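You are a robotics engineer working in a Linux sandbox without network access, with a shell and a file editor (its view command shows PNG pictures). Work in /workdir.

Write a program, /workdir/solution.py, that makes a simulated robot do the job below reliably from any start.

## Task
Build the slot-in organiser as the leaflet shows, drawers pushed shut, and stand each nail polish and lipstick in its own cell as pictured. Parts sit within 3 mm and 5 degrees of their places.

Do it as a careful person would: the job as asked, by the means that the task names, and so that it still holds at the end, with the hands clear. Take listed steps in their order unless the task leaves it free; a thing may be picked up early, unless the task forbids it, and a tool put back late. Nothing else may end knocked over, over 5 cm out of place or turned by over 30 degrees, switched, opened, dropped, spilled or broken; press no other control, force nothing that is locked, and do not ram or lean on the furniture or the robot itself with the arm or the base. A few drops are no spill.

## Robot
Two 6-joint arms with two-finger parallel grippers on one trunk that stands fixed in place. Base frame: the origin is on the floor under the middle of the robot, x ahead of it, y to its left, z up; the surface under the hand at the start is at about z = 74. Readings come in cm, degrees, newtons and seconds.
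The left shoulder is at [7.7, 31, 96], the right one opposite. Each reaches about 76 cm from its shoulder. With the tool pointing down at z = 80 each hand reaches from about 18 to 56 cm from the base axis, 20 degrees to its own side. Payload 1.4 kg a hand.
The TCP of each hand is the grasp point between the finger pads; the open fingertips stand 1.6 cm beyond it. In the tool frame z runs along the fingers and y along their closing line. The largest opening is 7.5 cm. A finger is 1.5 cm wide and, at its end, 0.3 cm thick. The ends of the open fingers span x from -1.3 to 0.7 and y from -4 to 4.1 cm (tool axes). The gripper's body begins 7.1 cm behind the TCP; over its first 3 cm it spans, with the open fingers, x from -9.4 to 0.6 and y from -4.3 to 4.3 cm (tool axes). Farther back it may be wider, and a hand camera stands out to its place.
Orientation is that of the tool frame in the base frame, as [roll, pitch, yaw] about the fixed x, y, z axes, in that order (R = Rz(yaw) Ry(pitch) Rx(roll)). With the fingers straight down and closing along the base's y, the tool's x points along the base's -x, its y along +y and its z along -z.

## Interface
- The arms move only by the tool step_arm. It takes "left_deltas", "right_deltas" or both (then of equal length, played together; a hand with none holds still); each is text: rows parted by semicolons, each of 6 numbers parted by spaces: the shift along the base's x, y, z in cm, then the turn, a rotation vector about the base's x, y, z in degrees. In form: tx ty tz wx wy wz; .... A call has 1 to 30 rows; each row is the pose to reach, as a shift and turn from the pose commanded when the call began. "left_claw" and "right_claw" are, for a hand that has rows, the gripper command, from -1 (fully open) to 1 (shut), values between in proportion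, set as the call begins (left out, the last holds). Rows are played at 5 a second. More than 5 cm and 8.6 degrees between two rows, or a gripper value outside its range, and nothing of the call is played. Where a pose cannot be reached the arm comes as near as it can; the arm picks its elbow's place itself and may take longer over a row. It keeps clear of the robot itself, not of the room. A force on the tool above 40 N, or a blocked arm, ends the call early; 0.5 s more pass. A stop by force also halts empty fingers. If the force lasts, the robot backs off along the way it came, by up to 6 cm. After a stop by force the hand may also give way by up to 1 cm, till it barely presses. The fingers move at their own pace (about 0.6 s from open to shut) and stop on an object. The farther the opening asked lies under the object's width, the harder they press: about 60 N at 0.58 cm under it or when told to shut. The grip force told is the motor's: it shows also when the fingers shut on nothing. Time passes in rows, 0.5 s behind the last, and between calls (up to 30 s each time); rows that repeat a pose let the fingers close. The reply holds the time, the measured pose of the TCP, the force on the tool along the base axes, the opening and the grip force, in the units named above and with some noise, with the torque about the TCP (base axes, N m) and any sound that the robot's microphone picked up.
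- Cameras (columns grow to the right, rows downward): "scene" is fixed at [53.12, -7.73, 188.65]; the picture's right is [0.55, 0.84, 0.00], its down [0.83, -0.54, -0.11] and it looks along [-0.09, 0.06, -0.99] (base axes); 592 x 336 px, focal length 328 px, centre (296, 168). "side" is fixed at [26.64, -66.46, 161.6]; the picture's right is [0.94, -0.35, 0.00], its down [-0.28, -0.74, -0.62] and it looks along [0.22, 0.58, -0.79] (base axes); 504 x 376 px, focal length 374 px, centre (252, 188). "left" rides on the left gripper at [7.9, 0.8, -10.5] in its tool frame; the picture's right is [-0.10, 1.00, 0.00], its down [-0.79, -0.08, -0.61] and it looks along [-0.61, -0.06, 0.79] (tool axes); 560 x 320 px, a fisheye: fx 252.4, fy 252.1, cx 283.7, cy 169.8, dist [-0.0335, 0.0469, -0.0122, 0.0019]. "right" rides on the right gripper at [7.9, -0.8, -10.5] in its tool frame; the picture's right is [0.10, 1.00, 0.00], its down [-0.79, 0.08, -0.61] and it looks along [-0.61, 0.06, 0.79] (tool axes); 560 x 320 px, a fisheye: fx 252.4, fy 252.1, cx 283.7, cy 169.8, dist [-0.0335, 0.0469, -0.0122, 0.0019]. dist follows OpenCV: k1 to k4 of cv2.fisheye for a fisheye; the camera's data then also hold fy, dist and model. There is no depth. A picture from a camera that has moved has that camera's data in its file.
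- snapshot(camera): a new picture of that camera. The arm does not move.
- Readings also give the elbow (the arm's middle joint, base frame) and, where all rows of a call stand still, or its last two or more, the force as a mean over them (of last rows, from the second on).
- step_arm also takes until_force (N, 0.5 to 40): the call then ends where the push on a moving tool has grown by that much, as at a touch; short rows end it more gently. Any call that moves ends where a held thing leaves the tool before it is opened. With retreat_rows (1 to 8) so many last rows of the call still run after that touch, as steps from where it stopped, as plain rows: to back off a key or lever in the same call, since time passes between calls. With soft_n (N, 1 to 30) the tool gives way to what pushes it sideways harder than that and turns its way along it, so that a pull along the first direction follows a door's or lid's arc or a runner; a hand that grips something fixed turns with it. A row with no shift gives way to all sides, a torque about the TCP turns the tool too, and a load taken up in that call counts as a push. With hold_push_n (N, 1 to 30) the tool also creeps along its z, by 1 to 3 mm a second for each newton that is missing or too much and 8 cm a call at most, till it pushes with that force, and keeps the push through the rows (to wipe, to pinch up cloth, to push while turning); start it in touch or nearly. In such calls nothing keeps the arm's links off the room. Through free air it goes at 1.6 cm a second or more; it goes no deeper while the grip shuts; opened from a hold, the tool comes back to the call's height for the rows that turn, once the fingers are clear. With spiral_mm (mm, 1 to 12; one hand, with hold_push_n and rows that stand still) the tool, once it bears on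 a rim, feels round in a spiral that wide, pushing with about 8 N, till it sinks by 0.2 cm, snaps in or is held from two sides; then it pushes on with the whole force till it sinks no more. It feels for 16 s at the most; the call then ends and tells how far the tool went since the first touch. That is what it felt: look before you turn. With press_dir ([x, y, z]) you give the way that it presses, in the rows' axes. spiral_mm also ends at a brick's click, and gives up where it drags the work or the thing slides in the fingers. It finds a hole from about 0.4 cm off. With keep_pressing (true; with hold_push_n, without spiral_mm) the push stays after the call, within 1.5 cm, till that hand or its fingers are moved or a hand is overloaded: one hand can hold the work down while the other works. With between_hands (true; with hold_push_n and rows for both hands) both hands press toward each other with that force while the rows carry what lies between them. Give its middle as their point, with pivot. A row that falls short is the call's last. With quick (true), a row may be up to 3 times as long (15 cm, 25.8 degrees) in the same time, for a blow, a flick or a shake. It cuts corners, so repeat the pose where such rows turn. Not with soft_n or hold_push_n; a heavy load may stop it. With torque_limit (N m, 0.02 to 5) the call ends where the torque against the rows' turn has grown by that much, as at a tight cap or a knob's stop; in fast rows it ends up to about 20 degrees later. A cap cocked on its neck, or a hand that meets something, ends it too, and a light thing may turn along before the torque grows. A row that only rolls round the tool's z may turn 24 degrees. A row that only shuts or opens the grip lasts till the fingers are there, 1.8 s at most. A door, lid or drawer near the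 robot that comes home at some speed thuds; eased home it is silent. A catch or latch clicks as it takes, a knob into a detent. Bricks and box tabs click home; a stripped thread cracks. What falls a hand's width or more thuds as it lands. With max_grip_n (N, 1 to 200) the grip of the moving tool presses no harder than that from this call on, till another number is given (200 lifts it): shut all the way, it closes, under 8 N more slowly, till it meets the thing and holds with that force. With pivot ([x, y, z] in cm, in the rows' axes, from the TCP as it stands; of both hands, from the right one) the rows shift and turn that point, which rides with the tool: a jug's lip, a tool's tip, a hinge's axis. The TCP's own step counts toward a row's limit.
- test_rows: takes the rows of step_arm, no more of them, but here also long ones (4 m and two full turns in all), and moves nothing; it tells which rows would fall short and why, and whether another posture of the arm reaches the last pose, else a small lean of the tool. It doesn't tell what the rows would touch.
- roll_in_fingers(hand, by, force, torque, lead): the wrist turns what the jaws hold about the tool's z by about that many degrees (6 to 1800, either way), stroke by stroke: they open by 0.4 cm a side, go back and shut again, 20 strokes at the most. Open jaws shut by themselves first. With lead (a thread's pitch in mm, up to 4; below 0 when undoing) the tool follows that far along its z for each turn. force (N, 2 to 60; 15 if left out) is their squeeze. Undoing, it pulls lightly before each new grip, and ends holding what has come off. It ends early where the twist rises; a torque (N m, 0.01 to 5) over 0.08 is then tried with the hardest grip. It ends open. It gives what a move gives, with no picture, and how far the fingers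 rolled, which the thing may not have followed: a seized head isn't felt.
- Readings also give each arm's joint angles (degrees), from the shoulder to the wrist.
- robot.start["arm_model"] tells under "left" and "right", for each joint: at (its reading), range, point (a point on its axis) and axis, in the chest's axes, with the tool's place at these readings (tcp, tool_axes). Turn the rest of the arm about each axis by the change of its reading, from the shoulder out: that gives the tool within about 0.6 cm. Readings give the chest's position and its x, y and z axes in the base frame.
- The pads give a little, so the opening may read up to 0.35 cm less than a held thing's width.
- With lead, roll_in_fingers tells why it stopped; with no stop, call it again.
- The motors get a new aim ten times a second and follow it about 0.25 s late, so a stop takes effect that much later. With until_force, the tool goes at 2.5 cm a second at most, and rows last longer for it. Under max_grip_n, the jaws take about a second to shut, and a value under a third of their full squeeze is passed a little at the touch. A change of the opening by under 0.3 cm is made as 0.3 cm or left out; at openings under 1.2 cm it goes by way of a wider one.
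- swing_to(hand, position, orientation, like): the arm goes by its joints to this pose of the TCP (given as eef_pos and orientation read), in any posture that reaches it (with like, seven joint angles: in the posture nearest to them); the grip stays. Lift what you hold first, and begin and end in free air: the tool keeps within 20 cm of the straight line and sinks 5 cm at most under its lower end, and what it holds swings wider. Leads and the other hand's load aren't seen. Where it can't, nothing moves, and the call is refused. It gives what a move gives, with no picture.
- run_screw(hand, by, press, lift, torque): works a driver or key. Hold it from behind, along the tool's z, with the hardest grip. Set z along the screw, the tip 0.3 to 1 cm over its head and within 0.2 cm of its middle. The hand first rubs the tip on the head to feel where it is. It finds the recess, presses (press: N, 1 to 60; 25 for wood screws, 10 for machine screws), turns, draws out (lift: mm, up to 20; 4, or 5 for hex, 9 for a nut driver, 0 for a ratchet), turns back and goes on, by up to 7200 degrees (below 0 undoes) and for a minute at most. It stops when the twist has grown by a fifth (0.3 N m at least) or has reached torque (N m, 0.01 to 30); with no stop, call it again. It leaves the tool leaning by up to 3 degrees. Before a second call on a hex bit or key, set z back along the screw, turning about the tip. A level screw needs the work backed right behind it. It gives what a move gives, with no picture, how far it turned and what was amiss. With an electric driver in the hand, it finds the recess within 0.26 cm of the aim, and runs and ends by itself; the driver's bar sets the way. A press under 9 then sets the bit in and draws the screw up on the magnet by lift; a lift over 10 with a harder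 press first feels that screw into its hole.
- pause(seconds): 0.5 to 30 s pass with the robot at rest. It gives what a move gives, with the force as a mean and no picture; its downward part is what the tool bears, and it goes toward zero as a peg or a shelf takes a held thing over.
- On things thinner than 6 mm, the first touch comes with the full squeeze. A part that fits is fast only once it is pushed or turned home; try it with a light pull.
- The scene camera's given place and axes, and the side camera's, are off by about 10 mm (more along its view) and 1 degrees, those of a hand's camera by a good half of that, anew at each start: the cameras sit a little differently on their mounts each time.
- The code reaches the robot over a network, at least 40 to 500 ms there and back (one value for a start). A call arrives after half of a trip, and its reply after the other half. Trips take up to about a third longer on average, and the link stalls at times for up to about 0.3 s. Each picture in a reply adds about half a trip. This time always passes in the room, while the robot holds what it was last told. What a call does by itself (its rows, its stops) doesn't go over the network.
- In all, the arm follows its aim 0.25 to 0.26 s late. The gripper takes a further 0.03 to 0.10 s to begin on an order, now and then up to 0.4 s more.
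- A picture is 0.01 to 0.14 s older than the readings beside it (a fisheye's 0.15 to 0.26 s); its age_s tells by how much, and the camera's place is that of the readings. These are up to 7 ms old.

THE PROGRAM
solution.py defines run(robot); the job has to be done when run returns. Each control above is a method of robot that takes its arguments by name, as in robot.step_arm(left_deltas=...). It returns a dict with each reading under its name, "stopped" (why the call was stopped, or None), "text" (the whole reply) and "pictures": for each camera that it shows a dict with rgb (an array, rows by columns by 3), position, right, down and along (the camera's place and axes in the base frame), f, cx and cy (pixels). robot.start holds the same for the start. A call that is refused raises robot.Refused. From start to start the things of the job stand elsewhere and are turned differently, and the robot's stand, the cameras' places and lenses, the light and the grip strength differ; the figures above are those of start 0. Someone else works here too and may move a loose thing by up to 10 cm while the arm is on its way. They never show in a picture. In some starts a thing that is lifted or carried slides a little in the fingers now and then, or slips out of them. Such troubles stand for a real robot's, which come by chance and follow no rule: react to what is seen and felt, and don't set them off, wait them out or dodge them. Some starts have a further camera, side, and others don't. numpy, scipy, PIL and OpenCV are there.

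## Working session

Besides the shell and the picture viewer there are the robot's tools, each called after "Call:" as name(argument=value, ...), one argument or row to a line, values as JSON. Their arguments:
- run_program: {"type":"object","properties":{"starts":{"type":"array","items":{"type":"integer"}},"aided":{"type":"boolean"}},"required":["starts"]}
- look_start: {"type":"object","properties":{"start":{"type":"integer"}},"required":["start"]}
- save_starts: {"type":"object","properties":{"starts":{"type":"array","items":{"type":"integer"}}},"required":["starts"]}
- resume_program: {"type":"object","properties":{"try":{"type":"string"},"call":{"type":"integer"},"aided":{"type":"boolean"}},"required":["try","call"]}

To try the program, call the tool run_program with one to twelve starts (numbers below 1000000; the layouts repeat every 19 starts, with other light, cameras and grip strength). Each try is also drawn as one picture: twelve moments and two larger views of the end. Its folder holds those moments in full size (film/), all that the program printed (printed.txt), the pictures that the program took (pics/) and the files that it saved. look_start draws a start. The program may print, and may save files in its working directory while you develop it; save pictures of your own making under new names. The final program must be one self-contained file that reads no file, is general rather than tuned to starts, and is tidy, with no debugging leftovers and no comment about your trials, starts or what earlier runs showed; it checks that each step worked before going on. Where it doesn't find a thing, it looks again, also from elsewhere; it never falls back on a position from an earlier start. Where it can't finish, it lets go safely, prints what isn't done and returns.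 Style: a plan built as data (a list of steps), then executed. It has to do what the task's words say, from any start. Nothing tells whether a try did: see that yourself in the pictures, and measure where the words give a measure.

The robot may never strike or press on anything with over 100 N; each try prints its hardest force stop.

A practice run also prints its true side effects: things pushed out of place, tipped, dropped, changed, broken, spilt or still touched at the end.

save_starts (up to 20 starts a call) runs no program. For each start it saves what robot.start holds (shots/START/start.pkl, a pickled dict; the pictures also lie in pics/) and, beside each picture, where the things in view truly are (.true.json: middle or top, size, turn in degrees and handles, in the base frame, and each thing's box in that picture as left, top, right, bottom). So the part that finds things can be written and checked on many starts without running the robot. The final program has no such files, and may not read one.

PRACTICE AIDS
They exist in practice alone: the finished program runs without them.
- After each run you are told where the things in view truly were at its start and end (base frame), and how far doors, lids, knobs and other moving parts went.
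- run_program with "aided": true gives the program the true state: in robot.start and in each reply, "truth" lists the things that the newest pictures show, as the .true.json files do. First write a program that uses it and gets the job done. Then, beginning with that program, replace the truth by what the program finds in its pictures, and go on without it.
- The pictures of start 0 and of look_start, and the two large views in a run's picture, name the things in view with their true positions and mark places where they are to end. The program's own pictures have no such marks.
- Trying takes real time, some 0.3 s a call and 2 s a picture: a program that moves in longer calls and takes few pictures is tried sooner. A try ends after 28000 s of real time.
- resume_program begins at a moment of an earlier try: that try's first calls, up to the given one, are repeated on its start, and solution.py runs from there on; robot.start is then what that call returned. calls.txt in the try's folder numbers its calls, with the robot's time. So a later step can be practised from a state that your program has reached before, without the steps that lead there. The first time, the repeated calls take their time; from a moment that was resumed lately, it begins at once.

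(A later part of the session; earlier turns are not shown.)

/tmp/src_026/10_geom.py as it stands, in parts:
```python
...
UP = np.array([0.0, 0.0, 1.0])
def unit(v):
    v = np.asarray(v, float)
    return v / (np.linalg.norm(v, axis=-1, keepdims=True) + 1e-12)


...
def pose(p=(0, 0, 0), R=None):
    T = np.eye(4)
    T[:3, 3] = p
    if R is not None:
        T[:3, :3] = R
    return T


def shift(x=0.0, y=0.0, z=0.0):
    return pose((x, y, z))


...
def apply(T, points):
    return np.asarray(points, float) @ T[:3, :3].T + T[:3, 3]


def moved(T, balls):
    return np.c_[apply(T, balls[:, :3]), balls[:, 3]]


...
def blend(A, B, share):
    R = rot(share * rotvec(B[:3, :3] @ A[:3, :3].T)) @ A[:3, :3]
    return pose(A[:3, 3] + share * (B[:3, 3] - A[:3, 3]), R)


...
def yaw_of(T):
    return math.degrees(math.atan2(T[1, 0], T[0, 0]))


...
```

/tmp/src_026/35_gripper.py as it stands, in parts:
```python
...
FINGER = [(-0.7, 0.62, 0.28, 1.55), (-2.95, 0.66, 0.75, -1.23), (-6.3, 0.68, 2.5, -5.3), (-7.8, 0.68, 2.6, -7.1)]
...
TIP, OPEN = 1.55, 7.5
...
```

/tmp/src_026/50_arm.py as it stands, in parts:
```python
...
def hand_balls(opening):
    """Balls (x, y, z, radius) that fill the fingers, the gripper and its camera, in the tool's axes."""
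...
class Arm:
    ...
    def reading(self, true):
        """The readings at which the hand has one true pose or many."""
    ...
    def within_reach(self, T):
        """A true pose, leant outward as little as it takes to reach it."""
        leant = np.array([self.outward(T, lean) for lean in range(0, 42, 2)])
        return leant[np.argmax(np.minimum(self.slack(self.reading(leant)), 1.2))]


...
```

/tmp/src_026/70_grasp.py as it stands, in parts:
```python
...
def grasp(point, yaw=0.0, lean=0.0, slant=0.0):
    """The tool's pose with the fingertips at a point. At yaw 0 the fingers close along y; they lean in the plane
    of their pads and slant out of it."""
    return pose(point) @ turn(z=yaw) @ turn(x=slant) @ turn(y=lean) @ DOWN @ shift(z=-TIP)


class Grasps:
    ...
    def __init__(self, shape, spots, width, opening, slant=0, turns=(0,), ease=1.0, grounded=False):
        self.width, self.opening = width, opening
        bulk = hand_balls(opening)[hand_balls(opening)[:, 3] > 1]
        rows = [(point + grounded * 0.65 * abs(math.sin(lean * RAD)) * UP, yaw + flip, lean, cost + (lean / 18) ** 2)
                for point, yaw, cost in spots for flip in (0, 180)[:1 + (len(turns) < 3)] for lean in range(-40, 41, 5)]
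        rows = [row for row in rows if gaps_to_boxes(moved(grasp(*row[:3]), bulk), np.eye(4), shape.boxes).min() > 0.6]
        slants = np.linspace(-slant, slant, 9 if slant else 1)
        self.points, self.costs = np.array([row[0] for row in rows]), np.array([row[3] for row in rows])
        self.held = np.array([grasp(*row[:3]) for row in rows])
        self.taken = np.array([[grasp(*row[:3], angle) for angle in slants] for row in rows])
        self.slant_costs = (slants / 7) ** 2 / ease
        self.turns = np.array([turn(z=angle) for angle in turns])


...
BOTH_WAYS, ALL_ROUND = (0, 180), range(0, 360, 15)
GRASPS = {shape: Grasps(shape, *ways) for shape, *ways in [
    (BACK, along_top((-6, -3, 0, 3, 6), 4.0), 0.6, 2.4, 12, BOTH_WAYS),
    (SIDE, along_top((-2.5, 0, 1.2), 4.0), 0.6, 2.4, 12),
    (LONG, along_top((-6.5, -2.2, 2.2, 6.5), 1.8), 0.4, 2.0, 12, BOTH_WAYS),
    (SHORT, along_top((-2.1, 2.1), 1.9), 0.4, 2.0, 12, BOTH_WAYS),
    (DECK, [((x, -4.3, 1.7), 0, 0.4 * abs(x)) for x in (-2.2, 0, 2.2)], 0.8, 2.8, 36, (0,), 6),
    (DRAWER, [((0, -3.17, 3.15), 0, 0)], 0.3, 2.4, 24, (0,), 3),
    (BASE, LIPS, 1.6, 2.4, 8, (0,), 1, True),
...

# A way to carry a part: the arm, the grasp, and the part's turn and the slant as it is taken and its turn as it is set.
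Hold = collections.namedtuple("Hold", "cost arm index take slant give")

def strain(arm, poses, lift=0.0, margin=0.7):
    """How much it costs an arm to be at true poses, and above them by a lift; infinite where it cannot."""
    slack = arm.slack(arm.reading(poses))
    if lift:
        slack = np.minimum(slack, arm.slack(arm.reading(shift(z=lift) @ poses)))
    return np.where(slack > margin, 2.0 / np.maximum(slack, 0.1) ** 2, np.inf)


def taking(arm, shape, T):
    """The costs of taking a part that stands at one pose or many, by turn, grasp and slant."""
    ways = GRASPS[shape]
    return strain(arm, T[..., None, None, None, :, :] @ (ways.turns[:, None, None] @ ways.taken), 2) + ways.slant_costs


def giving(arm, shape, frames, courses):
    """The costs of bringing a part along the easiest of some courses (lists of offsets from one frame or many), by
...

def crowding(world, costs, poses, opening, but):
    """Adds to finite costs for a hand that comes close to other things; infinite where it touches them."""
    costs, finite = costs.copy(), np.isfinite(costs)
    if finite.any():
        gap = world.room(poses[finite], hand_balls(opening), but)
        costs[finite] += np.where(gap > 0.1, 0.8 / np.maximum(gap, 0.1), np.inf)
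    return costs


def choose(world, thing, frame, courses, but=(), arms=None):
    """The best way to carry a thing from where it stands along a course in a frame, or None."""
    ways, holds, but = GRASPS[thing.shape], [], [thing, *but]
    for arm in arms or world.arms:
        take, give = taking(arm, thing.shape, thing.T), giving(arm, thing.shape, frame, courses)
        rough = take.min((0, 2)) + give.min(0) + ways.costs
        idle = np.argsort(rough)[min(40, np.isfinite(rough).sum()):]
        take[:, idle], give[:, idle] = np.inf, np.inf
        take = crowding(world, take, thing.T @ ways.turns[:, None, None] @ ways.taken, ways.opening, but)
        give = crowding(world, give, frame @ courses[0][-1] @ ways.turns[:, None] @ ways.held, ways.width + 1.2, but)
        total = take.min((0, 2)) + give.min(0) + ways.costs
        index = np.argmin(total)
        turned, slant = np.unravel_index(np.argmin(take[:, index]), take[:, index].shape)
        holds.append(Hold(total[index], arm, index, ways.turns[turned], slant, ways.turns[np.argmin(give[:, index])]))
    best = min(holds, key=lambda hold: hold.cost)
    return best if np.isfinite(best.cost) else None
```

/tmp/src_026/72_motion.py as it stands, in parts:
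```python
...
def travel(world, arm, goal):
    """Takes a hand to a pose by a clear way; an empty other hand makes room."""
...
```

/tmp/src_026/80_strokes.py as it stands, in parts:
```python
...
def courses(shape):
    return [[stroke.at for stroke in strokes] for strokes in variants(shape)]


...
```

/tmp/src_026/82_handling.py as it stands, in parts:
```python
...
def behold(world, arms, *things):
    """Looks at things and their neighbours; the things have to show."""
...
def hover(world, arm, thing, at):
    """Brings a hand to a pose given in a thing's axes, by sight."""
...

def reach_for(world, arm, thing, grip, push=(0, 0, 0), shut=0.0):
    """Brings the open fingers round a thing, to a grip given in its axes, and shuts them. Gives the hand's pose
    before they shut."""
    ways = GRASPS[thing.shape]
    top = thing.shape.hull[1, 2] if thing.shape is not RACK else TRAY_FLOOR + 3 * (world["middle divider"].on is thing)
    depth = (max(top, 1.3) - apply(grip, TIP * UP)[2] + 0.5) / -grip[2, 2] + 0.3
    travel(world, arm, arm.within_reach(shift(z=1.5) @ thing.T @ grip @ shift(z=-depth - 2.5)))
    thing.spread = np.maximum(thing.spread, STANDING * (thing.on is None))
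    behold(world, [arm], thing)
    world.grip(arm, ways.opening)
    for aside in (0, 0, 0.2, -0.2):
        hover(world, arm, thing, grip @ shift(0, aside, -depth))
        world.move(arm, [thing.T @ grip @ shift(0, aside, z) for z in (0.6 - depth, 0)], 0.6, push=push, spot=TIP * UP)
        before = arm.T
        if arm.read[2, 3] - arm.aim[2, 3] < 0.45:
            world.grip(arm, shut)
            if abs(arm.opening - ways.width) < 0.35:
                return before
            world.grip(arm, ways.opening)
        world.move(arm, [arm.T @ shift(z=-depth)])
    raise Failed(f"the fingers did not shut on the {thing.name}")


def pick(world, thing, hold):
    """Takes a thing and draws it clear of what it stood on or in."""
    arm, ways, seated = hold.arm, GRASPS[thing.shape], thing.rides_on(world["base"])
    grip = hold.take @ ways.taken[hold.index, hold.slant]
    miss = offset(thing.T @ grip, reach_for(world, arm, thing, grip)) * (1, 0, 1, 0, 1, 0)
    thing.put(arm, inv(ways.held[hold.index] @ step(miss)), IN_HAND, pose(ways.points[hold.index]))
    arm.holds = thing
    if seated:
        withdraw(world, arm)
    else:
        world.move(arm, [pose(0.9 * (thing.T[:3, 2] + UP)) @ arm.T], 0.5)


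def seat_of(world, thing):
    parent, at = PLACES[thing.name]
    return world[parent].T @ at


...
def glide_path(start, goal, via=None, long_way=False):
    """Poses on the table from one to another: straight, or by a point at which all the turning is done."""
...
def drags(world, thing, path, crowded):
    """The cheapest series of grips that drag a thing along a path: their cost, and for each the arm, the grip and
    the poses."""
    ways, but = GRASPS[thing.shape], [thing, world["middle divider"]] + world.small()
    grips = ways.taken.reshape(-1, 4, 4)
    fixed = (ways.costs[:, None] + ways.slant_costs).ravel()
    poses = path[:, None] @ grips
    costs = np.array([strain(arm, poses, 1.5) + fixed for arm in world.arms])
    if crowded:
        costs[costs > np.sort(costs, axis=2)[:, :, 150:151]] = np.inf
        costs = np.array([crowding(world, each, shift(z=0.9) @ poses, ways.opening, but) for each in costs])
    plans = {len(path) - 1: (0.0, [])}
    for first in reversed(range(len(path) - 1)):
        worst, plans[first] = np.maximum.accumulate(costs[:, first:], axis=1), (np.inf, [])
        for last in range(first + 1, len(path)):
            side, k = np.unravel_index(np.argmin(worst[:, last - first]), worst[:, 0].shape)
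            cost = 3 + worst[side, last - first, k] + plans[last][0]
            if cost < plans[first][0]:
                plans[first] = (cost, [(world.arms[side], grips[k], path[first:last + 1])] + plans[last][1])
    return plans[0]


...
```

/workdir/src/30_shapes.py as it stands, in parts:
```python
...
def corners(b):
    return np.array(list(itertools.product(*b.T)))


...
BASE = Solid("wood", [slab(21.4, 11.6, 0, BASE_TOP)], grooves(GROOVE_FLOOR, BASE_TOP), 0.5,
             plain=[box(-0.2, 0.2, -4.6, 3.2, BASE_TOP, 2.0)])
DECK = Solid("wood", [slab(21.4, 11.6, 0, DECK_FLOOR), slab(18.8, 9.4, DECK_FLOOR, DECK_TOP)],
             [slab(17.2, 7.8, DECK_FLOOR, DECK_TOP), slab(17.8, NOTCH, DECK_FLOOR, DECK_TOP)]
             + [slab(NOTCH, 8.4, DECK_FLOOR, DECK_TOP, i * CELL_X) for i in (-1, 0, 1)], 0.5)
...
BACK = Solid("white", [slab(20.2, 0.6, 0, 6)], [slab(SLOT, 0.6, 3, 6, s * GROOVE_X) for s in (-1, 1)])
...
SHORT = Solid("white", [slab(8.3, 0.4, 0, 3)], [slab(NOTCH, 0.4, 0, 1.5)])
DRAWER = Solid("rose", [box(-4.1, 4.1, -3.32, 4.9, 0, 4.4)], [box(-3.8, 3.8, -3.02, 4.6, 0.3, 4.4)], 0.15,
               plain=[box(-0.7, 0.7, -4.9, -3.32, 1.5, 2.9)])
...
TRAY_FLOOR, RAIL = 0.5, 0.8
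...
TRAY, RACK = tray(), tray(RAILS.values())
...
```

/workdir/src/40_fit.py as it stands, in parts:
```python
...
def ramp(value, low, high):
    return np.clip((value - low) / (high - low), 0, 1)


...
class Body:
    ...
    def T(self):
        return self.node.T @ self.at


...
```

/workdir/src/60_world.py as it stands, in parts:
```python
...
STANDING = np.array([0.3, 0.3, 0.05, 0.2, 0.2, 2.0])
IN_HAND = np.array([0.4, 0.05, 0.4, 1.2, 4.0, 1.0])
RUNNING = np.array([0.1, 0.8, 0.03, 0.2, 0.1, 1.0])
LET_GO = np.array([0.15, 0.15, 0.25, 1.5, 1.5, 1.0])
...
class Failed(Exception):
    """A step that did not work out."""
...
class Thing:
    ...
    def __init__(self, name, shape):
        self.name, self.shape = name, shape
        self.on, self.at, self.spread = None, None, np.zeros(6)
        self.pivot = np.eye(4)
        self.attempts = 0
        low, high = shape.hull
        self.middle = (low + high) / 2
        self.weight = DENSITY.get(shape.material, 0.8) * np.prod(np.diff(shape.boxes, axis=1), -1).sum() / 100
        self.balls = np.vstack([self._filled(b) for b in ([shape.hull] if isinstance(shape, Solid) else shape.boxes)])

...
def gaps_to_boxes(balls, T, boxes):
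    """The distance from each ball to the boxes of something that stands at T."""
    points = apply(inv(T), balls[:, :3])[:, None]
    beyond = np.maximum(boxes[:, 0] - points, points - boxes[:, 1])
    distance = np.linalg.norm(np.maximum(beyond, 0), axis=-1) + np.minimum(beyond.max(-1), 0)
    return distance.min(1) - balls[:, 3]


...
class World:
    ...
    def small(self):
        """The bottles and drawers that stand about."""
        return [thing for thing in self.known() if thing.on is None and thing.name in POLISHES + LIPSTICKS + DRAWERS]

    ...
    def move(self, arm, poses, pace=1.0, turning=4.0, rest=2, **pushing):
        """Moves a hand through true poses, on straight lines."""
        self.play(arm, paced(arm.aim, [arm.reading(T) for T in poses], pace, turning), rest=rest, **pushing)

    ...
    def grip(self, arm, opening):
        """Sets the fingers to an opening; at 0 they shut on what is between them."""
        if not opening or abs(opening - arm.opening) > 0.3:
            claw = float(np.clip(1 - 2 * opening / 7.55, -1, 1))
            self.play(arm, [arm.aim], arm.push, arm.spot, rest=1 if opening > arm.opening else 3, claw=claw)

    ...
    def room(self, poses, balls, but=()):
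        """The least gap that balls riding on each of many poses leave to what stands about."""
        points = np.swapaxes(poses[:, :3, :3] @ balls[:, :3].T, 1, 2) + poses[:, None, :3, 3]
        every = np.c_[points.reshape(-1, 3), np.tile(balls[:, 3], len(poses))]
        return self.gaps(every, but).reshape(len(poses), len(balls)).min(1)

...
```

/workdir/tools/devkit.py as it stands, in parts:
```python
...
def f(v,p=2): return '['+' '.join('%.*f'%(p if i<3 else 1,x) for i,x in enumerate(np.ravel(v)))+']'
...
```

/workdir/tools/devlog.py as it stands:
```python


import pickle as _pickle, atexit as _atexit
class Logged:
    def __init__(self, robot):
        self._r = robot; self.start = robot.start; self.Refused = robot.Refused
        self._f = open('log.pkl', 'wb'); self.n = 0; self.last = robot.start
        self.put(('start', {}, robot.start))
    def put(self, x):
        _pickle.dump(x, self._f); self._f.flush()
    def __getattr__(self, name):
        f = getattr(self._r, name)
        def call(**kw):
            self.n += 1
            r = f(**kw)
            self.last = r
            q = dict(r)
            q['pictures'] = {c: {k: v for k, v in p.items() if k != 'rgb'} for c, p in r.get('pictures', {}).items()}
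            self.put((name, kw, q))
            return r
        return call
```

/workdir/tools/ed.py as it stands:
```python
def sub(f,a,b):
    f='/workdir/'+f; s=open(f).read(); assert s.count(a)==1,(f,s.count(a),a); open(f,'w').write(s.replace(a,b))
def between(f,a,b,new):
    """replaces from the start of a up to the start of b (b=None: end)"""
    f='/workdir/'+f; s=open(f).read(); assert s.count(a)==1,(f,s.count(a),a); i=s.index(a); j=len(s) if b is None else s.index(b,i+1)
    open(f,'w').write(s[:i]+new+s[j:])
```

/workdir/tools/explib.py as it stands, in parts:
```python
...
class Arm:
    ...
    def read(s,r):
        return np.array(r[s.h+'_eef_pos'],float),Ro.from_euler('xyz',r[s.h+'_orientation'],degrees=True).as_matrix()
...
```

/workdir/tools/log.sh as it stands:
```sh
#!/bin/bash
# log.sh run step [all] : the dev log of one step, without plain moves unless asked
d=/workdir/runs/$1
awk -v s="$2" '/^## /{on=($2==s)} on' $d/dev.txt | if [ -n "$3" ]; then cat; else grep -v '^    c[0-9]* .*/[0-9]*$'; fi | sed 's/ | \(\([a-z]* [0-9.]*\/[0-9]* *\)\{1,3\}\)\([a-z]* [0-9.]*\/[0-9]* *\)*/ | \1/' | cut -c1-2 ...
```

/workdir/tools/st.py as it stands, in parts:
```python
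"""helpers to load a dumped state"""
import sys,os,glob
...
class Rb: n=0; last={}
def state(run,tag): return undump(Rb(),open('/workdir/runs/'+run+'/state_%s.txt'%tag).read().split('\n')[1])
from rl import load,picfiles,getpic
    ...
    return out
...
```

```bash
cd /workdir && tools/log.sh 026_start15 10 all | sed -n 30,75p | grep -v truth | cut -c1-150; echo; tools/log.sh 026_start6 7 all | head -16| grep -v truth | cut -c1-150; cat > /tmp/r.py <<'E'
exec(open('/workdir/tools/st.py').read())
w=state('026_start5','f6_0'); w1=state('026_start5','2')
P=lambda T:(T[:2,3].round(1),round(yaw_of(T)))
print('site',P(w1.site),'base',P(w['base'].T),'rack',P(w.rack_home),P(w.rack_near),P(w['rack'].T))
x=w['right side']
for arm in w.arms:
    t=taking(arm,x.shape,x.T).min((0,2)); g=giving(arm,x.shape,seat_of(w,x),courses(x.shape)).min(0); print(arm.name,np.isfinite(t).sum(),np.isfinite(g).sum(),(t+g).min(),arm.error.round(1), getattr(w1,arm.name).error.round(1))
w=state('026_start12','f16_0'); r=w['rack']; print('12 rack',P(w.rack_home),P(w.rack_near),P(r.T),'base',P(w['base'].T))
path=glide_path(r.T,blend(w.rack_home,w.rack_near,.1)); fixed=[r]+w.small()
print(w.room(shift(z=0.2)@path,r.balls+(0,0,.5,0),fixed), drags(w,r,path,False)[0],drags(w,r,path,True)[0])
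for fx in w.fixtures: print(fx.shape.hull)
E
python3 /tmp/r.py
```

```text
    c415 t866 r n8 at[47.8 -55.0 79.4] off[0.01 -0.07 0.09 0.1 0.1 0.3] F[2 -1 2] w2.41/0
    c416 t868 r n4 at[47.7 -55.0 79.3] off[-0.06 -0.05 0.02 -0.1 0.1 0.3] F[-0 -0 -0] w0.22/58
    c417 t870 r n8 at[47.5 -55.0 80.9] off[-0.19 0.02 -0.24 0.1 0.4 0.1] F[0 0 -2] w0.22/58
    c418 t877 r n30 at[24.4 -8.0 81.4] off[-0.22 0.19 -0.03 0.2 -0.0 -0.3] F[-0 0 -1] w0.22/58
    c419 t878 r n1 at[24.4 -8.0 81.4] off[-0.22 0.19 -0.04 0.2 -0.0 -0.3] F[1 -0 -1] w0.22/58
    c420 t882 l n13 at[34.7 8.5 90.8] off[0.03 0.10 0.07 0.1 -0.2 0.0] F[-0 0 0] w7.43/0
  L422 0.5s r[-0.67 0.11 -0.03 1.5 0.1 0.0] l[-0.07 0.11 0.07 -0.6 0.4 -1.3] | secdra 0.90/238 bas 0.71/122 bacpan 0.00/5 grip[-0.34 -0.02 -0.23 -0.3 
    c423 t884 r n6 at[23.9 -8.9 81.2] off[-0.05 0.06 -0.08 -0.1 0.0 0.0] F[1 0 -1] w0.22/57
  L425 0.4s r[-0.01 -0.01 -0.02 0.1 0.0 -0.0] l[-0.04 -0.01 -0.01 0.0 0.1 -0.0] | secdra 0.92/237 bas 0.72/119 bacpan 0.00/5 grip[-0.00 -0.00 0.00 -0.
    c426 t888 r n11 at[25.4 -10.0 79.9] off[-0.05 -0.06 -0.05 -0.1 0.2 -0.0] F[0 -0 -0] w0.22/58
   stroke spot [-0.26 -8.55 0.54] want [-0.35 -8.55 0.60] rot [8.9 -0.2 0.0] want [9.0 0.0 0.0]
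    c427 t890 r n6 at[25.6 -10.0 79.5] off[0.05 -0.00 0.12 0.0 0.0 -0.1] F[-0 -0 1] w0.22/58
   stroke spot [-0.37 -8.46 0.16] want [-0.35 -8.50 0.05] rot [9.0 0.0 -0.1] want [9.0 0.0 0.0]
    c428 t892 r n7 at[25.5 -10.9 80.6] off[0.04 0.00 0.00 -0.0 0.0 -0.0] F[0 1 -0] w0.22/58
   stroke spot [-0.36 -8.63 -0.05] want [-0.33 -8.66 -0.05] rot [0.0 -0.0 5.0] want [0.0 0.0 5.0]
    c429 t893 r n6 at[25.9 -11.4 80.6] off[0.03 -0.05 -0.01 0.0 0.1 0.2] F[0 0 -1] w0.22/58
   stroke spot [-0.34 -7.96 -0.07] want [-0.33 -8.01 -0.05] rot [-0.1 -0.1 5.2] want [0.0 0.0 5.0]
    c430 t895 r n7 at[25.6 -11.8 80.6] off[0.08 -0.01 0.02 0.2 -0.2 -0.0] F[1 2 0] w0.22/58
   stroke spot [0.08 -7.59 -0.05] want [0.15 -7.65 -0.05] rot [0.0 0.3 5.0] want [0.0 0.0 5.0]
    c431 t899 r n15 at[26.6 -11.7 80.6] off[0.07 -0.06 0.01 0.0 0.0 -0.2] F[-2 -2 -1] w0.22/58
   stroke spot [0.12 -7.21 -0.05] want [0.10 -7.30 -0.05] rot [-0.0 -0.0 -0.2] want [0.0 0.0 0.0]
    c432 t902 r n11 at[27.7 -12.6 80.7] off[0.13 -0.07 -0.02 -0.3 -0.3 -0.1] F[1 1 -1] w0.22/58
   stroke spot [-0.02 -5.82 0.04] want [0.00 -6.00 0.00] rot [0.4 -0.1 -0.1] want [0.0 0.0 0.0]
    c433 t905 r n13 at[29.8 -14.6 80.7] off[0.21 -0.15 -0.02 -0.2 -0.4 -0.1] F[1 0 -1] w0.22/58
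   stroke spot [-0.05 -2.90 0.04] want [0.00 -3.20 0.00] rot [0.5 0.2 -0.1] want [0.0 0.0 0.0]
  L435 0.4s r[0.07 -0.01 -0.02 -0.1 -0.2 0.0] l[0.00 0.01 -0.01 0.1 -0.0 -0.0] | secdra 0.73/60 bas 0.43/76 bacpan 0.00/5 grip[-0.00 0.00 0.02 0.0 0.1
  L435w 0.7s r[0.09 0.00 -0.03 -0.2 -0.2 0.0] l[-0.05 0.04 -0.05 0.2 0.0 -0.2] | secdra 0.75/60 bas 0.44/76 bacpan 0.00/5 grip[0.00 0.00 0.04 -0.0 0.1
   misfit 0.25 [0.06 0.23 0.02 0.4 0.5 -0.3]
    c436 t908 r n3 at[29.8 -14.6 80.7] off[0.04 -0.02 0.02 -0.0 0.1 0.0] F[1 -0 0] w0.22/58
    c437 t909 r n2 at[29.7 -14.6 80.7] off[0.02 -0.04 0.07 0.1 -0.0 0.0] F[0 1 -0] w1.51/0
    c438 t912 r n10 at[29.9 -14.4 84.7] off[-0.01 -0.00 -0.03 -0.1 0.1 -0.0] F[0 -0 -0] w1.51/0
  L440 0.3s r[-0.01 -0.00 -0.00 0.0 -0.0 0.1] l[-0.02 -0.02 0.01 -0.0 0.0 -0.1] | secdra 0.79/92 bas 0.39/63 bacpan 0.00/5 
  L440w 0.5s r[0.00 -0.02 0.00 0.0 -0.0 0.3] l[-0.04 -0.03 0.05 -0.1 0.0 -0.1] | secdra 0.80/92 bas 0.39/63 bacpan 0.00/4 
   misfit 0.28 [0.08 0.27 0.02 0.2 0.2 -0.1]
== 11 call 440 cpu 114

## 7 fit_in deck 0
    c219 t526 r n30 at[59.3 -39.8 83.8] off[0.07 -0.11 0.12 -0.1 -0.5 0.0] F[-2 -0 -0] w7.46/0
    c220 t528 r n2 at[59.4 -39.8 83.8] off[0.10 -0.09 0.12 -0.1 -0.5 0.0] F[-0 0 0] w7.46/0
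  L221 0.4s r[0.10 1.77 1.13 4.2 -1.5 3.3] | dec 0.96/281 tra 0.85/52 firdra 0.71/149 
    c222 t531 r n4 at[59.4 -39.8 83.5] off[0.08 -0.10 -0.22 -0.1 -0.1 0.2] F[0 -0 1] w2.76/0
FAILED the deck is just out of reach
== f7_0 call 222 cpu 53
## 7 fit_in deck 1
    c223 t532 r n4 at[60.2 -39.9 84.9] off[0.19 -0.15 0.16 -0.1 -0.3 0.1] F[4 0 0] w2.76/0
  L224 0.4s r[0.07 -0.03 0.21 0.2 -0.3 0.0] | dec 0.97/267 tra 0.95/47 firdra 0.61/166 
    c225 t536 r n9 at[60.4 -39.7 81.1] off[0.07 0.00 0.06 0.2 -0.2 0.4] F[-0 -0 1] w2.76/0
  L226 0.3s r[-0.06 -0.03 -0.08 0.1 -0.0 -0.0] | dec 0.95/302 tra 0.75/41 firdra 0.73/158 
    c227 t540 r n9 at[60.7 -39.8 78.3] off[0.01 -0.03 -0.09 0.1 -0.1 -0.1] F[0 0 0] w2.76/0
site (array([42., -2.]), -60) base (array([41.8, -3. ]), -57) rack (array([51.5, 26. ]), -91) (array([47. , 26.1]), -91) (array([47.1, 26.4]), -91)
left 102 0 inf [-0.6  1.  -0.3 -0.8  5.7  3.9] [-0.3  0.4 -0.5 -1.4  7.5  3.2]
right 0 21 inf [-0.1 -0.2 -0.9 -2.8  0.2  2. ] [-0.  -0.4  0.2 -2.9  1.6  2.9]
12 rack (array([59. , 30.2]), -91) (array([45.5, 30.5]), -91) (array([46. , 30.6]), -90) base (array([43.4,  1. ]), -92)
[0.7  0.7  0.2  0.32 0.42 0.48] 3.0384214855344287 3.6109459735703697
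[[ 78.5 -18.5   0. ]
 [ 96.5  28.5  11. ]]
[[60.5 41.5  0. ]
 [89.5 71.5 11. ]]
```

```bash
cd /workdir && grep -n "FAILED\|^##" runs/026_start15/dev.txt | head -24 | cut -c1-100; tools/log.sh 026_start15 2 all | head -40 | cut -c1-170
```

```text
1:## 0 survey 0
64:## 1 choose_site 0
66:## 2 set_base base 0
92:FAILED the fingers did not shut on the second drawer
94:## 2 set_base base 1
118:FAILED the fingers did not shut on the second drawer
120:## 2 set_base base 2
144:FAILED the fingers did not shut on the second drawer
146:## 2 set_base base 3
170:FAILED the fingers did not shut on the second drawer
172:## 2 set_base base 4
194:FAILED the second drawer is just out of reach
196:## 2 set_base base 5
258:## 3 draw_near rack 0
317:## 4 fit_in back panel 0
359:## 5 fit_in left side 0
407:## 6 fit_in right side 0
456:## 7 fit_in deck 0
474:FAILED the base is not where it was
476:## 7 fit_in deck 1
530:## 8 fit_in first drawer 0
598:## 9 push_shut first drawer 0
612:## 10 fit_in second drawer 0
682:## 11 push_shut second drawer 0
## 2 set_base base 0
    c15 t53 r n11 at[20.8 -42.5 103.1] off[-0.17 0.01 -0.01 -0.2 0.1 0.3] F[0 -1 -0] w7.51/0
    c16 t57 l n20 at[35.2 -26.2 84.0] off[0.07 -0.12 0.04 -0.3 -0.1 0.2] F[-1 1 1] w7.51/0
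  L17 0.4s l[-0.42 0.08 0.61 0.1 -0.5 -0.5] | secdra 0.98/208 tra 0.94/27 yelpol 0.83/41 
     truth secdra err[-0.28 0.16 0.01] yaw 56.8/57 tilt 0.0/0
    c18 t60 l n4 at[35.2 -26.3 83.8] off[0.02 -0.15 -0.20 -0.1 0.1 0.2] F[-0 -0 0] w2.41/0
    c19 t62 l n9 at[35.2 -27.4 81.1] off[0.04 0.11 0.03 0.0 0.1 0.2] F[-1 1 0] w2.41/0
  L20 0.4s l[-0.02 0.01 0.03 -0.0 -0.1 -0.1] | secdra 0.85/220 tra 0.95/29 yelpol 0.78/70 
     truth secdra err[-0.28 0.14 0.01] yaw 56.8/57 tilt 0.0/0
    c21 t65 l n8 at[35.5 -28.8 79.6] off[0.08 -0.11 0.56 -0.7 -0.3 -0.1] F[-2 2 2] w2.41/0
    c22 t67 l n5 at[35.2 -27.6 81.5] off[-0.03 0.07 -0.17 0.1 0.1 0.1] F[2 -2 0] w2.41/0
    c23 t68 l n4 at[35.1 -27.5 81.2] off[0.01 0.03 0.10 -0.1 -0.0 -0.0] F[-0 0 -0] w2.41/0
  L24 0.3s l[0.20 0.07 0.04 -0.1 0.1 0.2] | secdra 0.81/216 tra 0.94/28 yelpol 0.75/81 
     truth secdra err[-0.22 0.17 0.01] yaw 56.9/57 tilt 0.1/0
    c25 t71 l n8 at[35.8 -28.7 79.7] off[0.11 -0.22 0.66 -0.7 -0.5 -0.0] F[1 1 2] w2.41/0
    c26 t72 l n5 at[35.4 -27.5 81.4] off[-0.13 0.06 -0.36 0.3 0.1 -0.2] F[-3 2 1] w2.41/0
    c27 t74 l n4 at[35.1 -27.2 80.8] off[-0.09 0.04 -0.25 0.0 -0.2 -0.2] F[-1 2 -0] w2.41/0
  L28 0.3s l[-0.02 0.01 -0.01 0.0 -0.0 -0.0] | secdra 0.78/219 tra 0.95/29 yelpol 0.77/81 
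     truth secdra err[-0.31 0.16 0.01] yaw 57.0/57 tilt 0.1/0
    c29 t77 l n8 at[35.7 -28.8 79.7] off[0.18 -0.38 0.68 -0.8 -0.3 0.1] F[-2 1 2] w2.41/0
    c30 t78 l n5 at[35.4 -27.6 81.5] off[0.03 0.02 -0.14 0.0 0.0 0.2] F[-0 -1 0] w2.41/0
    c31 t80 l n4 at[35.5 -27.7 81.5] off[-0.03 -0.20 0.38 -0.2 0.0 -0.1] F[0 0 0] w2.41/0
  L32 0.3s l[0.06 0.01 0.02 -0.0 0.1 0.1] | secdra 0.83/218 tra 0.95/29 yelpol 0.77/81 
     truth secdra err[-0.28 0.11 0.01] yaw 57.1/57 tilt 0.1/0
    c33 t82 l n8 at[36.1 -28.7 79.7] off[0.20 -0.13 0.56 -0.9 -0.3 0.2] F[-2 3 2] w2.41/0
    c34 t84 l n5 at[35.8 -27.5 81.6] off[-0.01 -0.03 -0.15 -0.1 0.1 0.2] F[1 -2 0] w2.41/0
FAILED the fingers did not shut on the second drawer
== f2_0 call 34 cpu 27
## 2 set_base base 1
    c35 t91 l n5 at[34.9 -26.1 84.6] off[-0.19 -0.02 -0.12 -0.1 0.0 -0.1] F[0 -1 1] w2.41/0
  L36 0.4s l[-0.01 0.02 0.01 -0.0 -0.0 -0.0] | secdra 0.95/192 tra 0.96/27 yelpol 0.79/66 
     truth secdra err[-0.26 0.22 0.01] yaw 57.0/57 tilt 0.1/0
    c37 t94 l n9 at[35.5 -27.3 81.1] off[-0.03 0.05 0.00 -0.1 0.1 -0.2] F[-1 2 0] w2.41/0
  L38 0.3s l[-0.11 -0.07 -0.06 0.1 -0.1 -0.1] | secdra 0.84/221 tra 0.95/29 yelpol 0.79/62 
     truth secdra err[-0.28 0.19 0.01] yaw 57.0/57 tilt 0.1/0
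    c39 t97 l n9 at[35.8 -28.7 79.7] off[0.16 -0.17 0.65 -0.7 -0.4 -0.1] F[-1 1 1] w2.41/0
    c40 t99 l n5 at[35.5 -27.5 81.5] off[-0.05 0.10 -0.17 0.1 0.0 -0.1] F[-0 -1 -0] w2.41/0
    c41 t100 l n4 at[35.4 -27.3 81.0] off[0.07 0.10 -0.12 0.2 -0.0 -0.0] F[0 -0 -0] w2.41/0
  L42 0.3s l[0.06 0.09 0.07 -0.2 0.0 0.1] | secdra 0.80/218 tra 0.95/29 yelpol 0.81/73 
     truth secdra err[-0.31 0.20 0.02] yaw 57.1/57 tilt 0.1/0
```

```bash
cd /workdir && cat > /tmp/g.py <<'E'
exec(open('/workdir/tools/st.py').read())
for name,sh,ops in [('back',BACK,(2.4,3.0)),('deck',DECK,(2.8,3.4,4)),('drawer',DRAWER,(2.4,3.0,3.6)),('short',SHORT,(2,2.6)),('base',BASE,(2.4,)),('rack',RACK,(3,))]:
    g=GRASPS[sh]
    for op in ops:
        b=hand_balls(op); G=np.array([[gaps_to_boxes(moved(T,b),np.eye(4),sh.boxes).min() for T in row] for row in g.taken])
        lean=np.array([round(math.degrees(math.asin(np.hypot(*T[:2,2])))) for T in g.held])
        print(name,op,*['lean%d'%l+f(G[lean==l].max(0)[4:],1) for l in (0,20,30,40) if (lean==l).any()])
print(FINGER)
E
python3 /tmp/g.py; cat src/35_gripper.py | sed -n 1,57p
```

```text
back 2.4 lean0[0.9 0.8 0.7 0.6 0.5] lean20[0.9 0.8 0.7 0.6 0.5] lean30[0.9 0.8 0.7 0.6 0.5] lean40[0.9 0.8 0.7 0.6 0.5]
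back 3.0 lean0[1.2 1.1 1.0 0.9 0.8] lean20[1.2 1.1 1.0 0.9 0.8] lean30[1.2 1.1 1.0 0.9 0.8] lean40[1.2 1.1 1.0 0.9 0.8]
deck 2.8 lean0[0.7 0.5 0.2 -0.0 -0.2] lean20[0.5 0.3 0.0 -0.2 -0.4] lean30[0.4 0.2 -0.0 -0.3 -0.5] lean40[0.4 0.1 -0.1 -0.3 -0.5]
deck 3.4 lean0[0.7 0.5 0.3 0.1 -0.1] lean20[0.5 0.4 0.1 -0.0 -0.2] lean30[0.4 0.3 0.1 -0.0 -0.2] lean40[0.4 0.2 0.1 -0.1 -0.3]
deck 4 lean0[0.7 0.7 0.5 0.3 0.2] lean20[0.5 0.6 0.4 0.3 0.1] lean30[0.4 0.5 0.4 0.2 0.0] lean40[0.4 0.5 0.3 0.2 -0.0]
drawer 2.4 lean0[0.2 0.4 0.5 0.7 0.6] lean20[0.1 0.2 0.4 0.5 0.6] lean30[-0.0 0.1 0.3 0.4 0.6] lean40[-0.1 0.1 0.2 0.3 0.5]
drawer 3.0 lean0[0.2 0.4 0.6 0.8 0.9] lean20[0.1 0.3 0.4 0.6 0.8] lean30[-0.0 0.2 0.3 0.5 0.7] lean40[-0.1 0.1 0.3 0.4 0.6]
drawer 3.6 lean0[0.3 0.5 0.7 0.8 0.8] lean20[0.2 0.3 0.5 0.7 0.9] lean30[0.1 0.3 0.4 0.6 0.8] lean40[0.1 0.2 0.4 0.5 0.6]
short 2 lean0[0.8 0.7 0.7 0.6 0.6] lean20[0.8 0.8 0.7 0.6 0.6] lean30[0.8 0.7 0.7 0.6 0.6] lean40[0.8 0.7 0.7 0.6 0.6]
short 2.6 lean0[1.1 1.0 1.0 0.9 0.9] lean20[1.1 1.0 1.0 0.9 0.9] lean30[1.1 1.0 1.0 0.9 0.9] lean40[1.1 1.0 1.0 0.9 0.9]
base 2.4 lean0[-0.0 0.0 0.1 0.1 0.1] lean20[0.1 0.1 0.1 0.1 0.1] lean30[0.1 0.1 0.1 0.1 0.1] lean40[0.1 0.1 0.1 0.1 0.1]
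rack 3 lean0[-0.0 -0.1 -0.2 -0.3 -0.3] lean20[-0.2 -0.3 -0.3 -0.3 -0.4] lean30[-0.3 -0.3 -0.3 -0.3 -0.4] lean40[-0.3 -0.4 -0.2 -0.3 -0.4]
[(-0.7, 0.62, 0.28, 1.55), (-2.95, 0.66, 0.75, -1.23), (-6.3, 0.68, 2.5, -5.3), (-7.8, 0.68, 2.6, -7.1)]


class Convex:
    """A convex lump that hides what lies behind it."""

    def __init__(self, points, margin=0.0):
        self.points = np.array(points)
        planes = np.unique(ConvexHull(points).equations.round(5), axis=0)
        self.normals, self.limits = planes[:, :3], margin - planes[:, 3]

    def hides(self, eye, points):
        slope, room = (points - eye) @ self.normals.T, self.limits - self.normals @ eye
        share = room / np.where(np.abs(slope) < 1e-9, 1e-9, slope)
        enter = np.where(slope < 0, share, -np.inf).max(1)
        leave = np.where(slope >= 0, share, np.inf).min(1)
        return (enter < leave) & (enter < 1) & (leave > 0)


# A finger in the tool's axes, y measured from its inner face: (x from, x to, thickness, z) from the tip back,
# and the line that its outline takes for the hand's own camera.
FINGER = [(-0.7, 0.62, 0.28, 1.55), (-2.95, 0.66, 0.75, -1.23), (-6.3, 0.68, 2.5, -5.3), (-7.8, 0.68, 2.6, -7.1)]
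FINGER_OUTLINE = [(-4.71, 0.18, -3.4), (-0.84, 0, 1.34), (0.57, 0, 1.54), (0.63, 0.27, 1.53), (0.66, 0.75, -1.23),
                  (0.68, 2.1, -4.5)]
TIP, OPEN = 1.55, 7.5


class Fingers:
    """The outline of both fingers at one opening."""

    def __init__(self, opening):
        pieces = []
        for side in (-1, 1):
            line = (np.array(FINGER_OUTLINE) + (0, opening / 2, 0)) * (1, side, 1)
            for a, b, way in zip(line, line[1:], (1, 1, 0, -1, -1)):
                shares = np.linspace(0.1, 0.9, int(np.linalg.norm(b - a) / 0.15)) if way else (0.4, 0.6)
                inward = (0, way * side, 0) if way else -UP
                pieces += [np.r_[a + share * (b - a), unit(b - a), inward] for share in shares]
        self.points, self.runs, self.inward = np.split(np.array(pieces), 3, axis=1)
        self.material = "dark"

    def outline(self, eye):
        return self.points, self.runs, -self.inward, self.inward, np.full(len(self.points), OUTER)


class Gripper:
    """A gripper at one opening, as far as it hides things."""

    def __init__(self, opening, margin=0.12):
        self.lumps = []
        for side in (-1, 1):
            rings = [[(x, side * (opening / 2 + y), z) for x in (x0, x1) for y in (0, thick)]
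                     for x0, x1, thick, z in FINGER]
            self.lumps += [Convex(rings[0] + rings[1], margin), Convex(sum(rings[1:], []), margin)]
        self.lumps.append(Convex(corners(box(-9.4, 0.7, -4.6, 4.6, -16, -6.0)), margin))

    def hides(self, eye, points):
        return np.any([lump.hides(eye, points) for lump in self.lumps], 0)
```

```bash
cd /workdir && python3 - <<'E'
exec(open('tools/ed.py').read())
F='src/70_grasp.py'
sub(F,'''        self.slant_costs = (slants / 7) ** 2 / ease
''','''        fingers = hand_balls(opening)[hand_balls(opening)[:, 3] < 1]
        gaps = [[gaps_to_boxes(moved(T, fingers), np.eye(4), shape.boxes).min() for T in row] for row in self.taken]
        self.slant_costs = (slants / 7) ** 2 / ease + 6 * ramp(np.array(gaps), 0.1, -0.4)
''')
sub(F,'''4.0), 0.6, 2.4, 12, BOTH_WAYS),''','''4.0), 0.6, 3.0, 12, BOTH_WAYS),''')
sub(F,'''4.0), 0.6, 2.4, 12),''','''4.0), 0.6, 3.0, 12),''')
sub(F,'''1.8), 0.4, 2.0, 12''','''1.8), 0.4, 2.5, 12''')
sub(F,'''1.9), 0.4, 2.0, 12''','''1.9), 0.4, 2.5, 12''')
sub(F,'''0.8, 2.8, 36''','''0.8, 3.2, 36''')
sub(F,'''0.3, 2.4, 24''','''0.3, 2.8, 24''')
between(F,'def strain(','def crowding(','''def strain(arm, poses, lift=0.0, margin=SPARE):
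    """How much it costs an arm to be at true poses, and above them by a lift; infinite where it cannot."""
    slack = arm.slack(arm.reading(poses))
    if lift:
        slack = np.minimum(slack, arm.slack(arm.reading(shift(z=lift) @ poses)))
    return np.where(slack > margin, 2.0 / np.maximum(slack, 0.1) ** 2, np.inf)


def taking(arm, shape, T, margin=SPARE):
    """The costs of taking a part that stands at one pose or many, by turn, grasp and slant."""
    ways = GRASPS[shape]
    poses = T[..., None, None, None, :, :] @ (ways.turns[:, None, None] @ ways.taken)
    return strain(arm, poses, 2, margin) + ways.slant_costs


def giving(arm, shape, frames, courses, margin=SPARE):
    """The costs of bringing a part along the easiest of some courses (lists of offsets from one frame or many), by
    turn and grasp."""
    ways, frames = GRASPS[shape], frames[..., None, None, :, :]
    held = ways.turns[:, None] @ ways.held
    return np.min([np.max([strain(arm, frames @ (at @ held), 0, margin) for at in course], 0) for course in courses], 0)


def shyness(thing, grips):
    """A cost for grips that are like those with which a thing was missed."""
    turns = [np.einsum("...ij,ij->...", grips[..., :3, :3], grip[:3, :3]) for grip in thing.missed]
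    return sum(5 * ramp(likeness, 2.85, 3) for likeness in turns)


''')
sub(F,'''    turns = [np.einsum("...ij,ij->...", grips[..., :3, :3], grip[:3, :3]) for grip in thing.missed]
    return sum(5 * ramp(likeness, 2.85, 3) for likeness in turns)''','''    return sum(5 * ramp(np.einsum("...ij,ij->...", grips[..., :3, :3], grip[:3, :3]), 2.85, 3) for grip in thing.missed)''')
sub(F,'''def choose(world, thing, frame, courses, but=(), arms=None):''','''def choose(world, thing, frame, courses, but=(), margin=SPARE):''')
sub(F,'''    for arm in arms or world.arms:
        take, give = taking(arm, thing.shape, thing.T), giving(arm, thing.shape, frame, courses)
''','''    grips = ways.turns[:, None, None] @ ways.taken
    for arm in world.arms:
        take = taking(arm, thing.shape, thing.T, margin) + shyness(thing, grips)
        give = giving(arm, thing.shape, frame, courses, margin)
''')
sub(F,'''thing.T @ ways.turns[:, None, None] @ ways.taken, ways.opening''','''thing.T @ grips, ways.opening''')
sub(F,'''# A way to carry a part:''','''# How far a planned pose keeps from the limits of reach, as a rule and at a pinch.
SPARE, BARELY = 0.7, 0.25

# A way to carry a part:''')
sub('src/60_world.py','''        self.attempts = 0
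''','''        self.attempts, self.missed = 0, []
''')

F='src/82_handling.py'
between(F,'def reach_for(','def pick(','''def reach_for(world, arm, thing, grip, push=(0, 0, 0), shut=0.0):
    """Brings the open fingers round a thing, to a grip given in its axes, and shuts them. Gives the hand's pose
    before they shut."""
    ways, up = GRASPS[thing.shape], thing.T[2, :3]
    top = (corners(thing.shape.hull) @ up).max()
    if thing.shape is RACK:
        top = TRAY_FLOOR + (3 if world["middle divider"].on is thing else RAIL)
    closing = unit(grip[:3, 1] - up * (grip[:3, 1] @ up))
    back = unit(closing * (grip[:3, 2] @ closing) - grip[:3, 2])
    depth = (top - apply(grip, TIP * UP) @ up + 0.5) / (back @ up) + 0.3
    travel(world, arm, arm.within_reach(shift(z=1.5) @ thing.T @ pose((depth + 2.5) * back) @ grip))
    thing.spread = np.maximum(thing.spread, STANDING * (thing.on is None))
    behold(world, [arm], thing)
    world.grip(arm, ways.opening)
    for aside in (0, 0.2, -0.2):
        hover(world, arm, thing, pose(depth * back + aside * closing) @ grip)
        poses = [thing.T @ pose(far * back + aside * closing) @ grip for far in (depth - 0.6, 0)]
        world.move(arm, poses, 0.6, push=push, spot=TIP * UP)
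        before = arm.T
        if arm.read[2, 3] - arm.aim[2, 3] < 0.45:
            world.grip(arm, shut)
            if abs(arm.opening - ways.width) < 0.35:
                return before
            world.grip(arm, ways.opening)
        world.move(arm, [pose(thing.T[:3, :3] @ back * depth) @ arm.T])
        thing.spread = np.maximum(thing.spread, LEANING * (thing.on is world["rack"]))
    thing.missed.append(grip)
    raise Failed(f"the fingers did not shut on the {thing.name}")


''')
sub(F,'''    fixed = (ways.costs[:, None] + ways.slant_costs).ravel()''','''    fixed = (ways.costs[:, None] + ways.slant_costs).ravel() + shyness(thing, grips)''')
sub('src/60_world.py','''RUNNING = ''','''LEANING = np.array([0.3, 0.15, 0.03, 6.0, 0.2, 0.5])
RUNNING = ''')
E
grep -n "arms=\|choose(" src/*.py; cat tools/mock.py | head -70 | cut -c1-200
```

```text
src/70_grasp.py:98:def choose(world, thing, frame, courses, but=(), margin=SPARE):
src/82_handling.py:153:        hold = choose(world, thing, T, lifted)
src/85_steps.py:98:        hold = choose(world, thing, seat_of(world, thing), courses(thing.shape))
src/85_steps.py:101:        hold = choose(world, thing, seat_of(world, thing), courses(thing.shape), but=world.small())
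"""mock.py state_file... : plays the plan with ideal kinematics and no pictures"""
import sys,os,time,traceback,glob
sys.path.insert(0,'/workdir/tools')
os.makedirs('/tmp/mock%d'%os.getpid(),exist_ok=True)
files=[os.path.abspath(f) for f in sys.argv[1:] if not f.startswith('-')]; V='-v' in sys.argv
os.chdir('/tmp/mock%d'%os.getpid())
for _f in sorted(glob.glob('/workdir/src/*.py'))+['/workdir/tools/devlog.py','/workdir/tools/devkit.py']: exec(compile(open(_f).read(),_f,'exec'))
class Rb: n=0; t=0; pics=0
def play(self,arm,readings,push=(0,0,0),spot=(0,0,0),rest=0,claw=None,nudges=()):
    sl=arm.slack(np.array(readings)).min()
    if sl<-0.05: note('UNREACHABLE %.1f'%sl)
    for T in [arm.aim]+list(readings): pass
    gap=between_arms(self,arm,[arm.true(T) for T in readings[::2]]).min()
    if gap<4: note('ARMS %.1f'%gap)
    g=min(self.gaps(arm.balls(arm.true(T),arm.opening),[x for x in self.known() if x.name==getattr(self,'target',None)]).min() for T in readings)
    if g<0.05: note('HAND %.1f'%g)
    arm.aim=arm.read=readings[-1]; arm.joints=arm.solve(arm.read)[0]
    self.robot.n+=1; self.robot.t+=0.2*(len(readings)+rest)+0.8
def grip(self,arm,opening):
    arm.opening=opening or (GRASPS[self[self.target].shape].width if self.target else 0)
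    if not opening and NOW[0]=='push_shut': arm.opening=0.0
class Seen:
    def adopt(s): return s
    def sure(s,*a,**k): return True
def look(self,arms,things,**k):
    self.robot.pics+=len(arms); NOW[2]=max(NOW[2],len(arms)); return Seen()
World.play,World.grip,World.look=play,grip,look
_reach=reach_for
def reach_for(world,arm,thing,grip,**k):
    world.target=thing.name; note('%s:%s'%(arm.name[0],short(thing.name)),1); return _reach(world,arm,thing,grip,**k)
NOW=['',[],0]
def note(s,plain=0):
    if not plain: s='<%s@%s>'%(s,next(fr.name for fr in traceback.extract_stack()[::-1] if fr.name not in('note','play','move','glide','relax')))
    if s not in NOW[1] or plain: NOW[1].append(s)
for fn in files:
    w=undump(Rb(),open(fn).read().split('\n')[1]); out=[]; t0=time.process_time(); w.target=None
    for k,s in list(enumerate(PLAN))[1:]:
        NOW[:]=s.action.__name__,[],0; t=time.process_time()
        try: s.action(w,*map(w.things.get,s.things))
        except Failed as e: out.append('FAILED %d %s %s %s'%(k,s.things,NOW[1],e)); open('/workdir/v/mock_fail.txt','w').write('0\n'+dump(w)); break
        if s.action is choose_site: NOW[1].append('site(%.0f,%.0f|%.0f) pull %.1f'%(*w.site[:2,3],yaw_of(w.site),apart(w.rack_near,w.rack_home)[0]))
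        if s.action is fit_in and NOW[2]<2: NOW[1].append('alone')
        if V or any(x[0] in '<sa' for x in NOW[1]) or len(NOW[1])>1: out.append('%d:'%k+' '.join(NOW[1])+(' %.0fs'%(time.process_time()-t) if V else ''))
    print(fn.split('/')[-2],'calls',w.robot.n,'pics',w.robot.pics,'t %.0f cpu %.0f'%(w.robot.t,time.process_time()-t0),' | '.join(out),flush=True)
```

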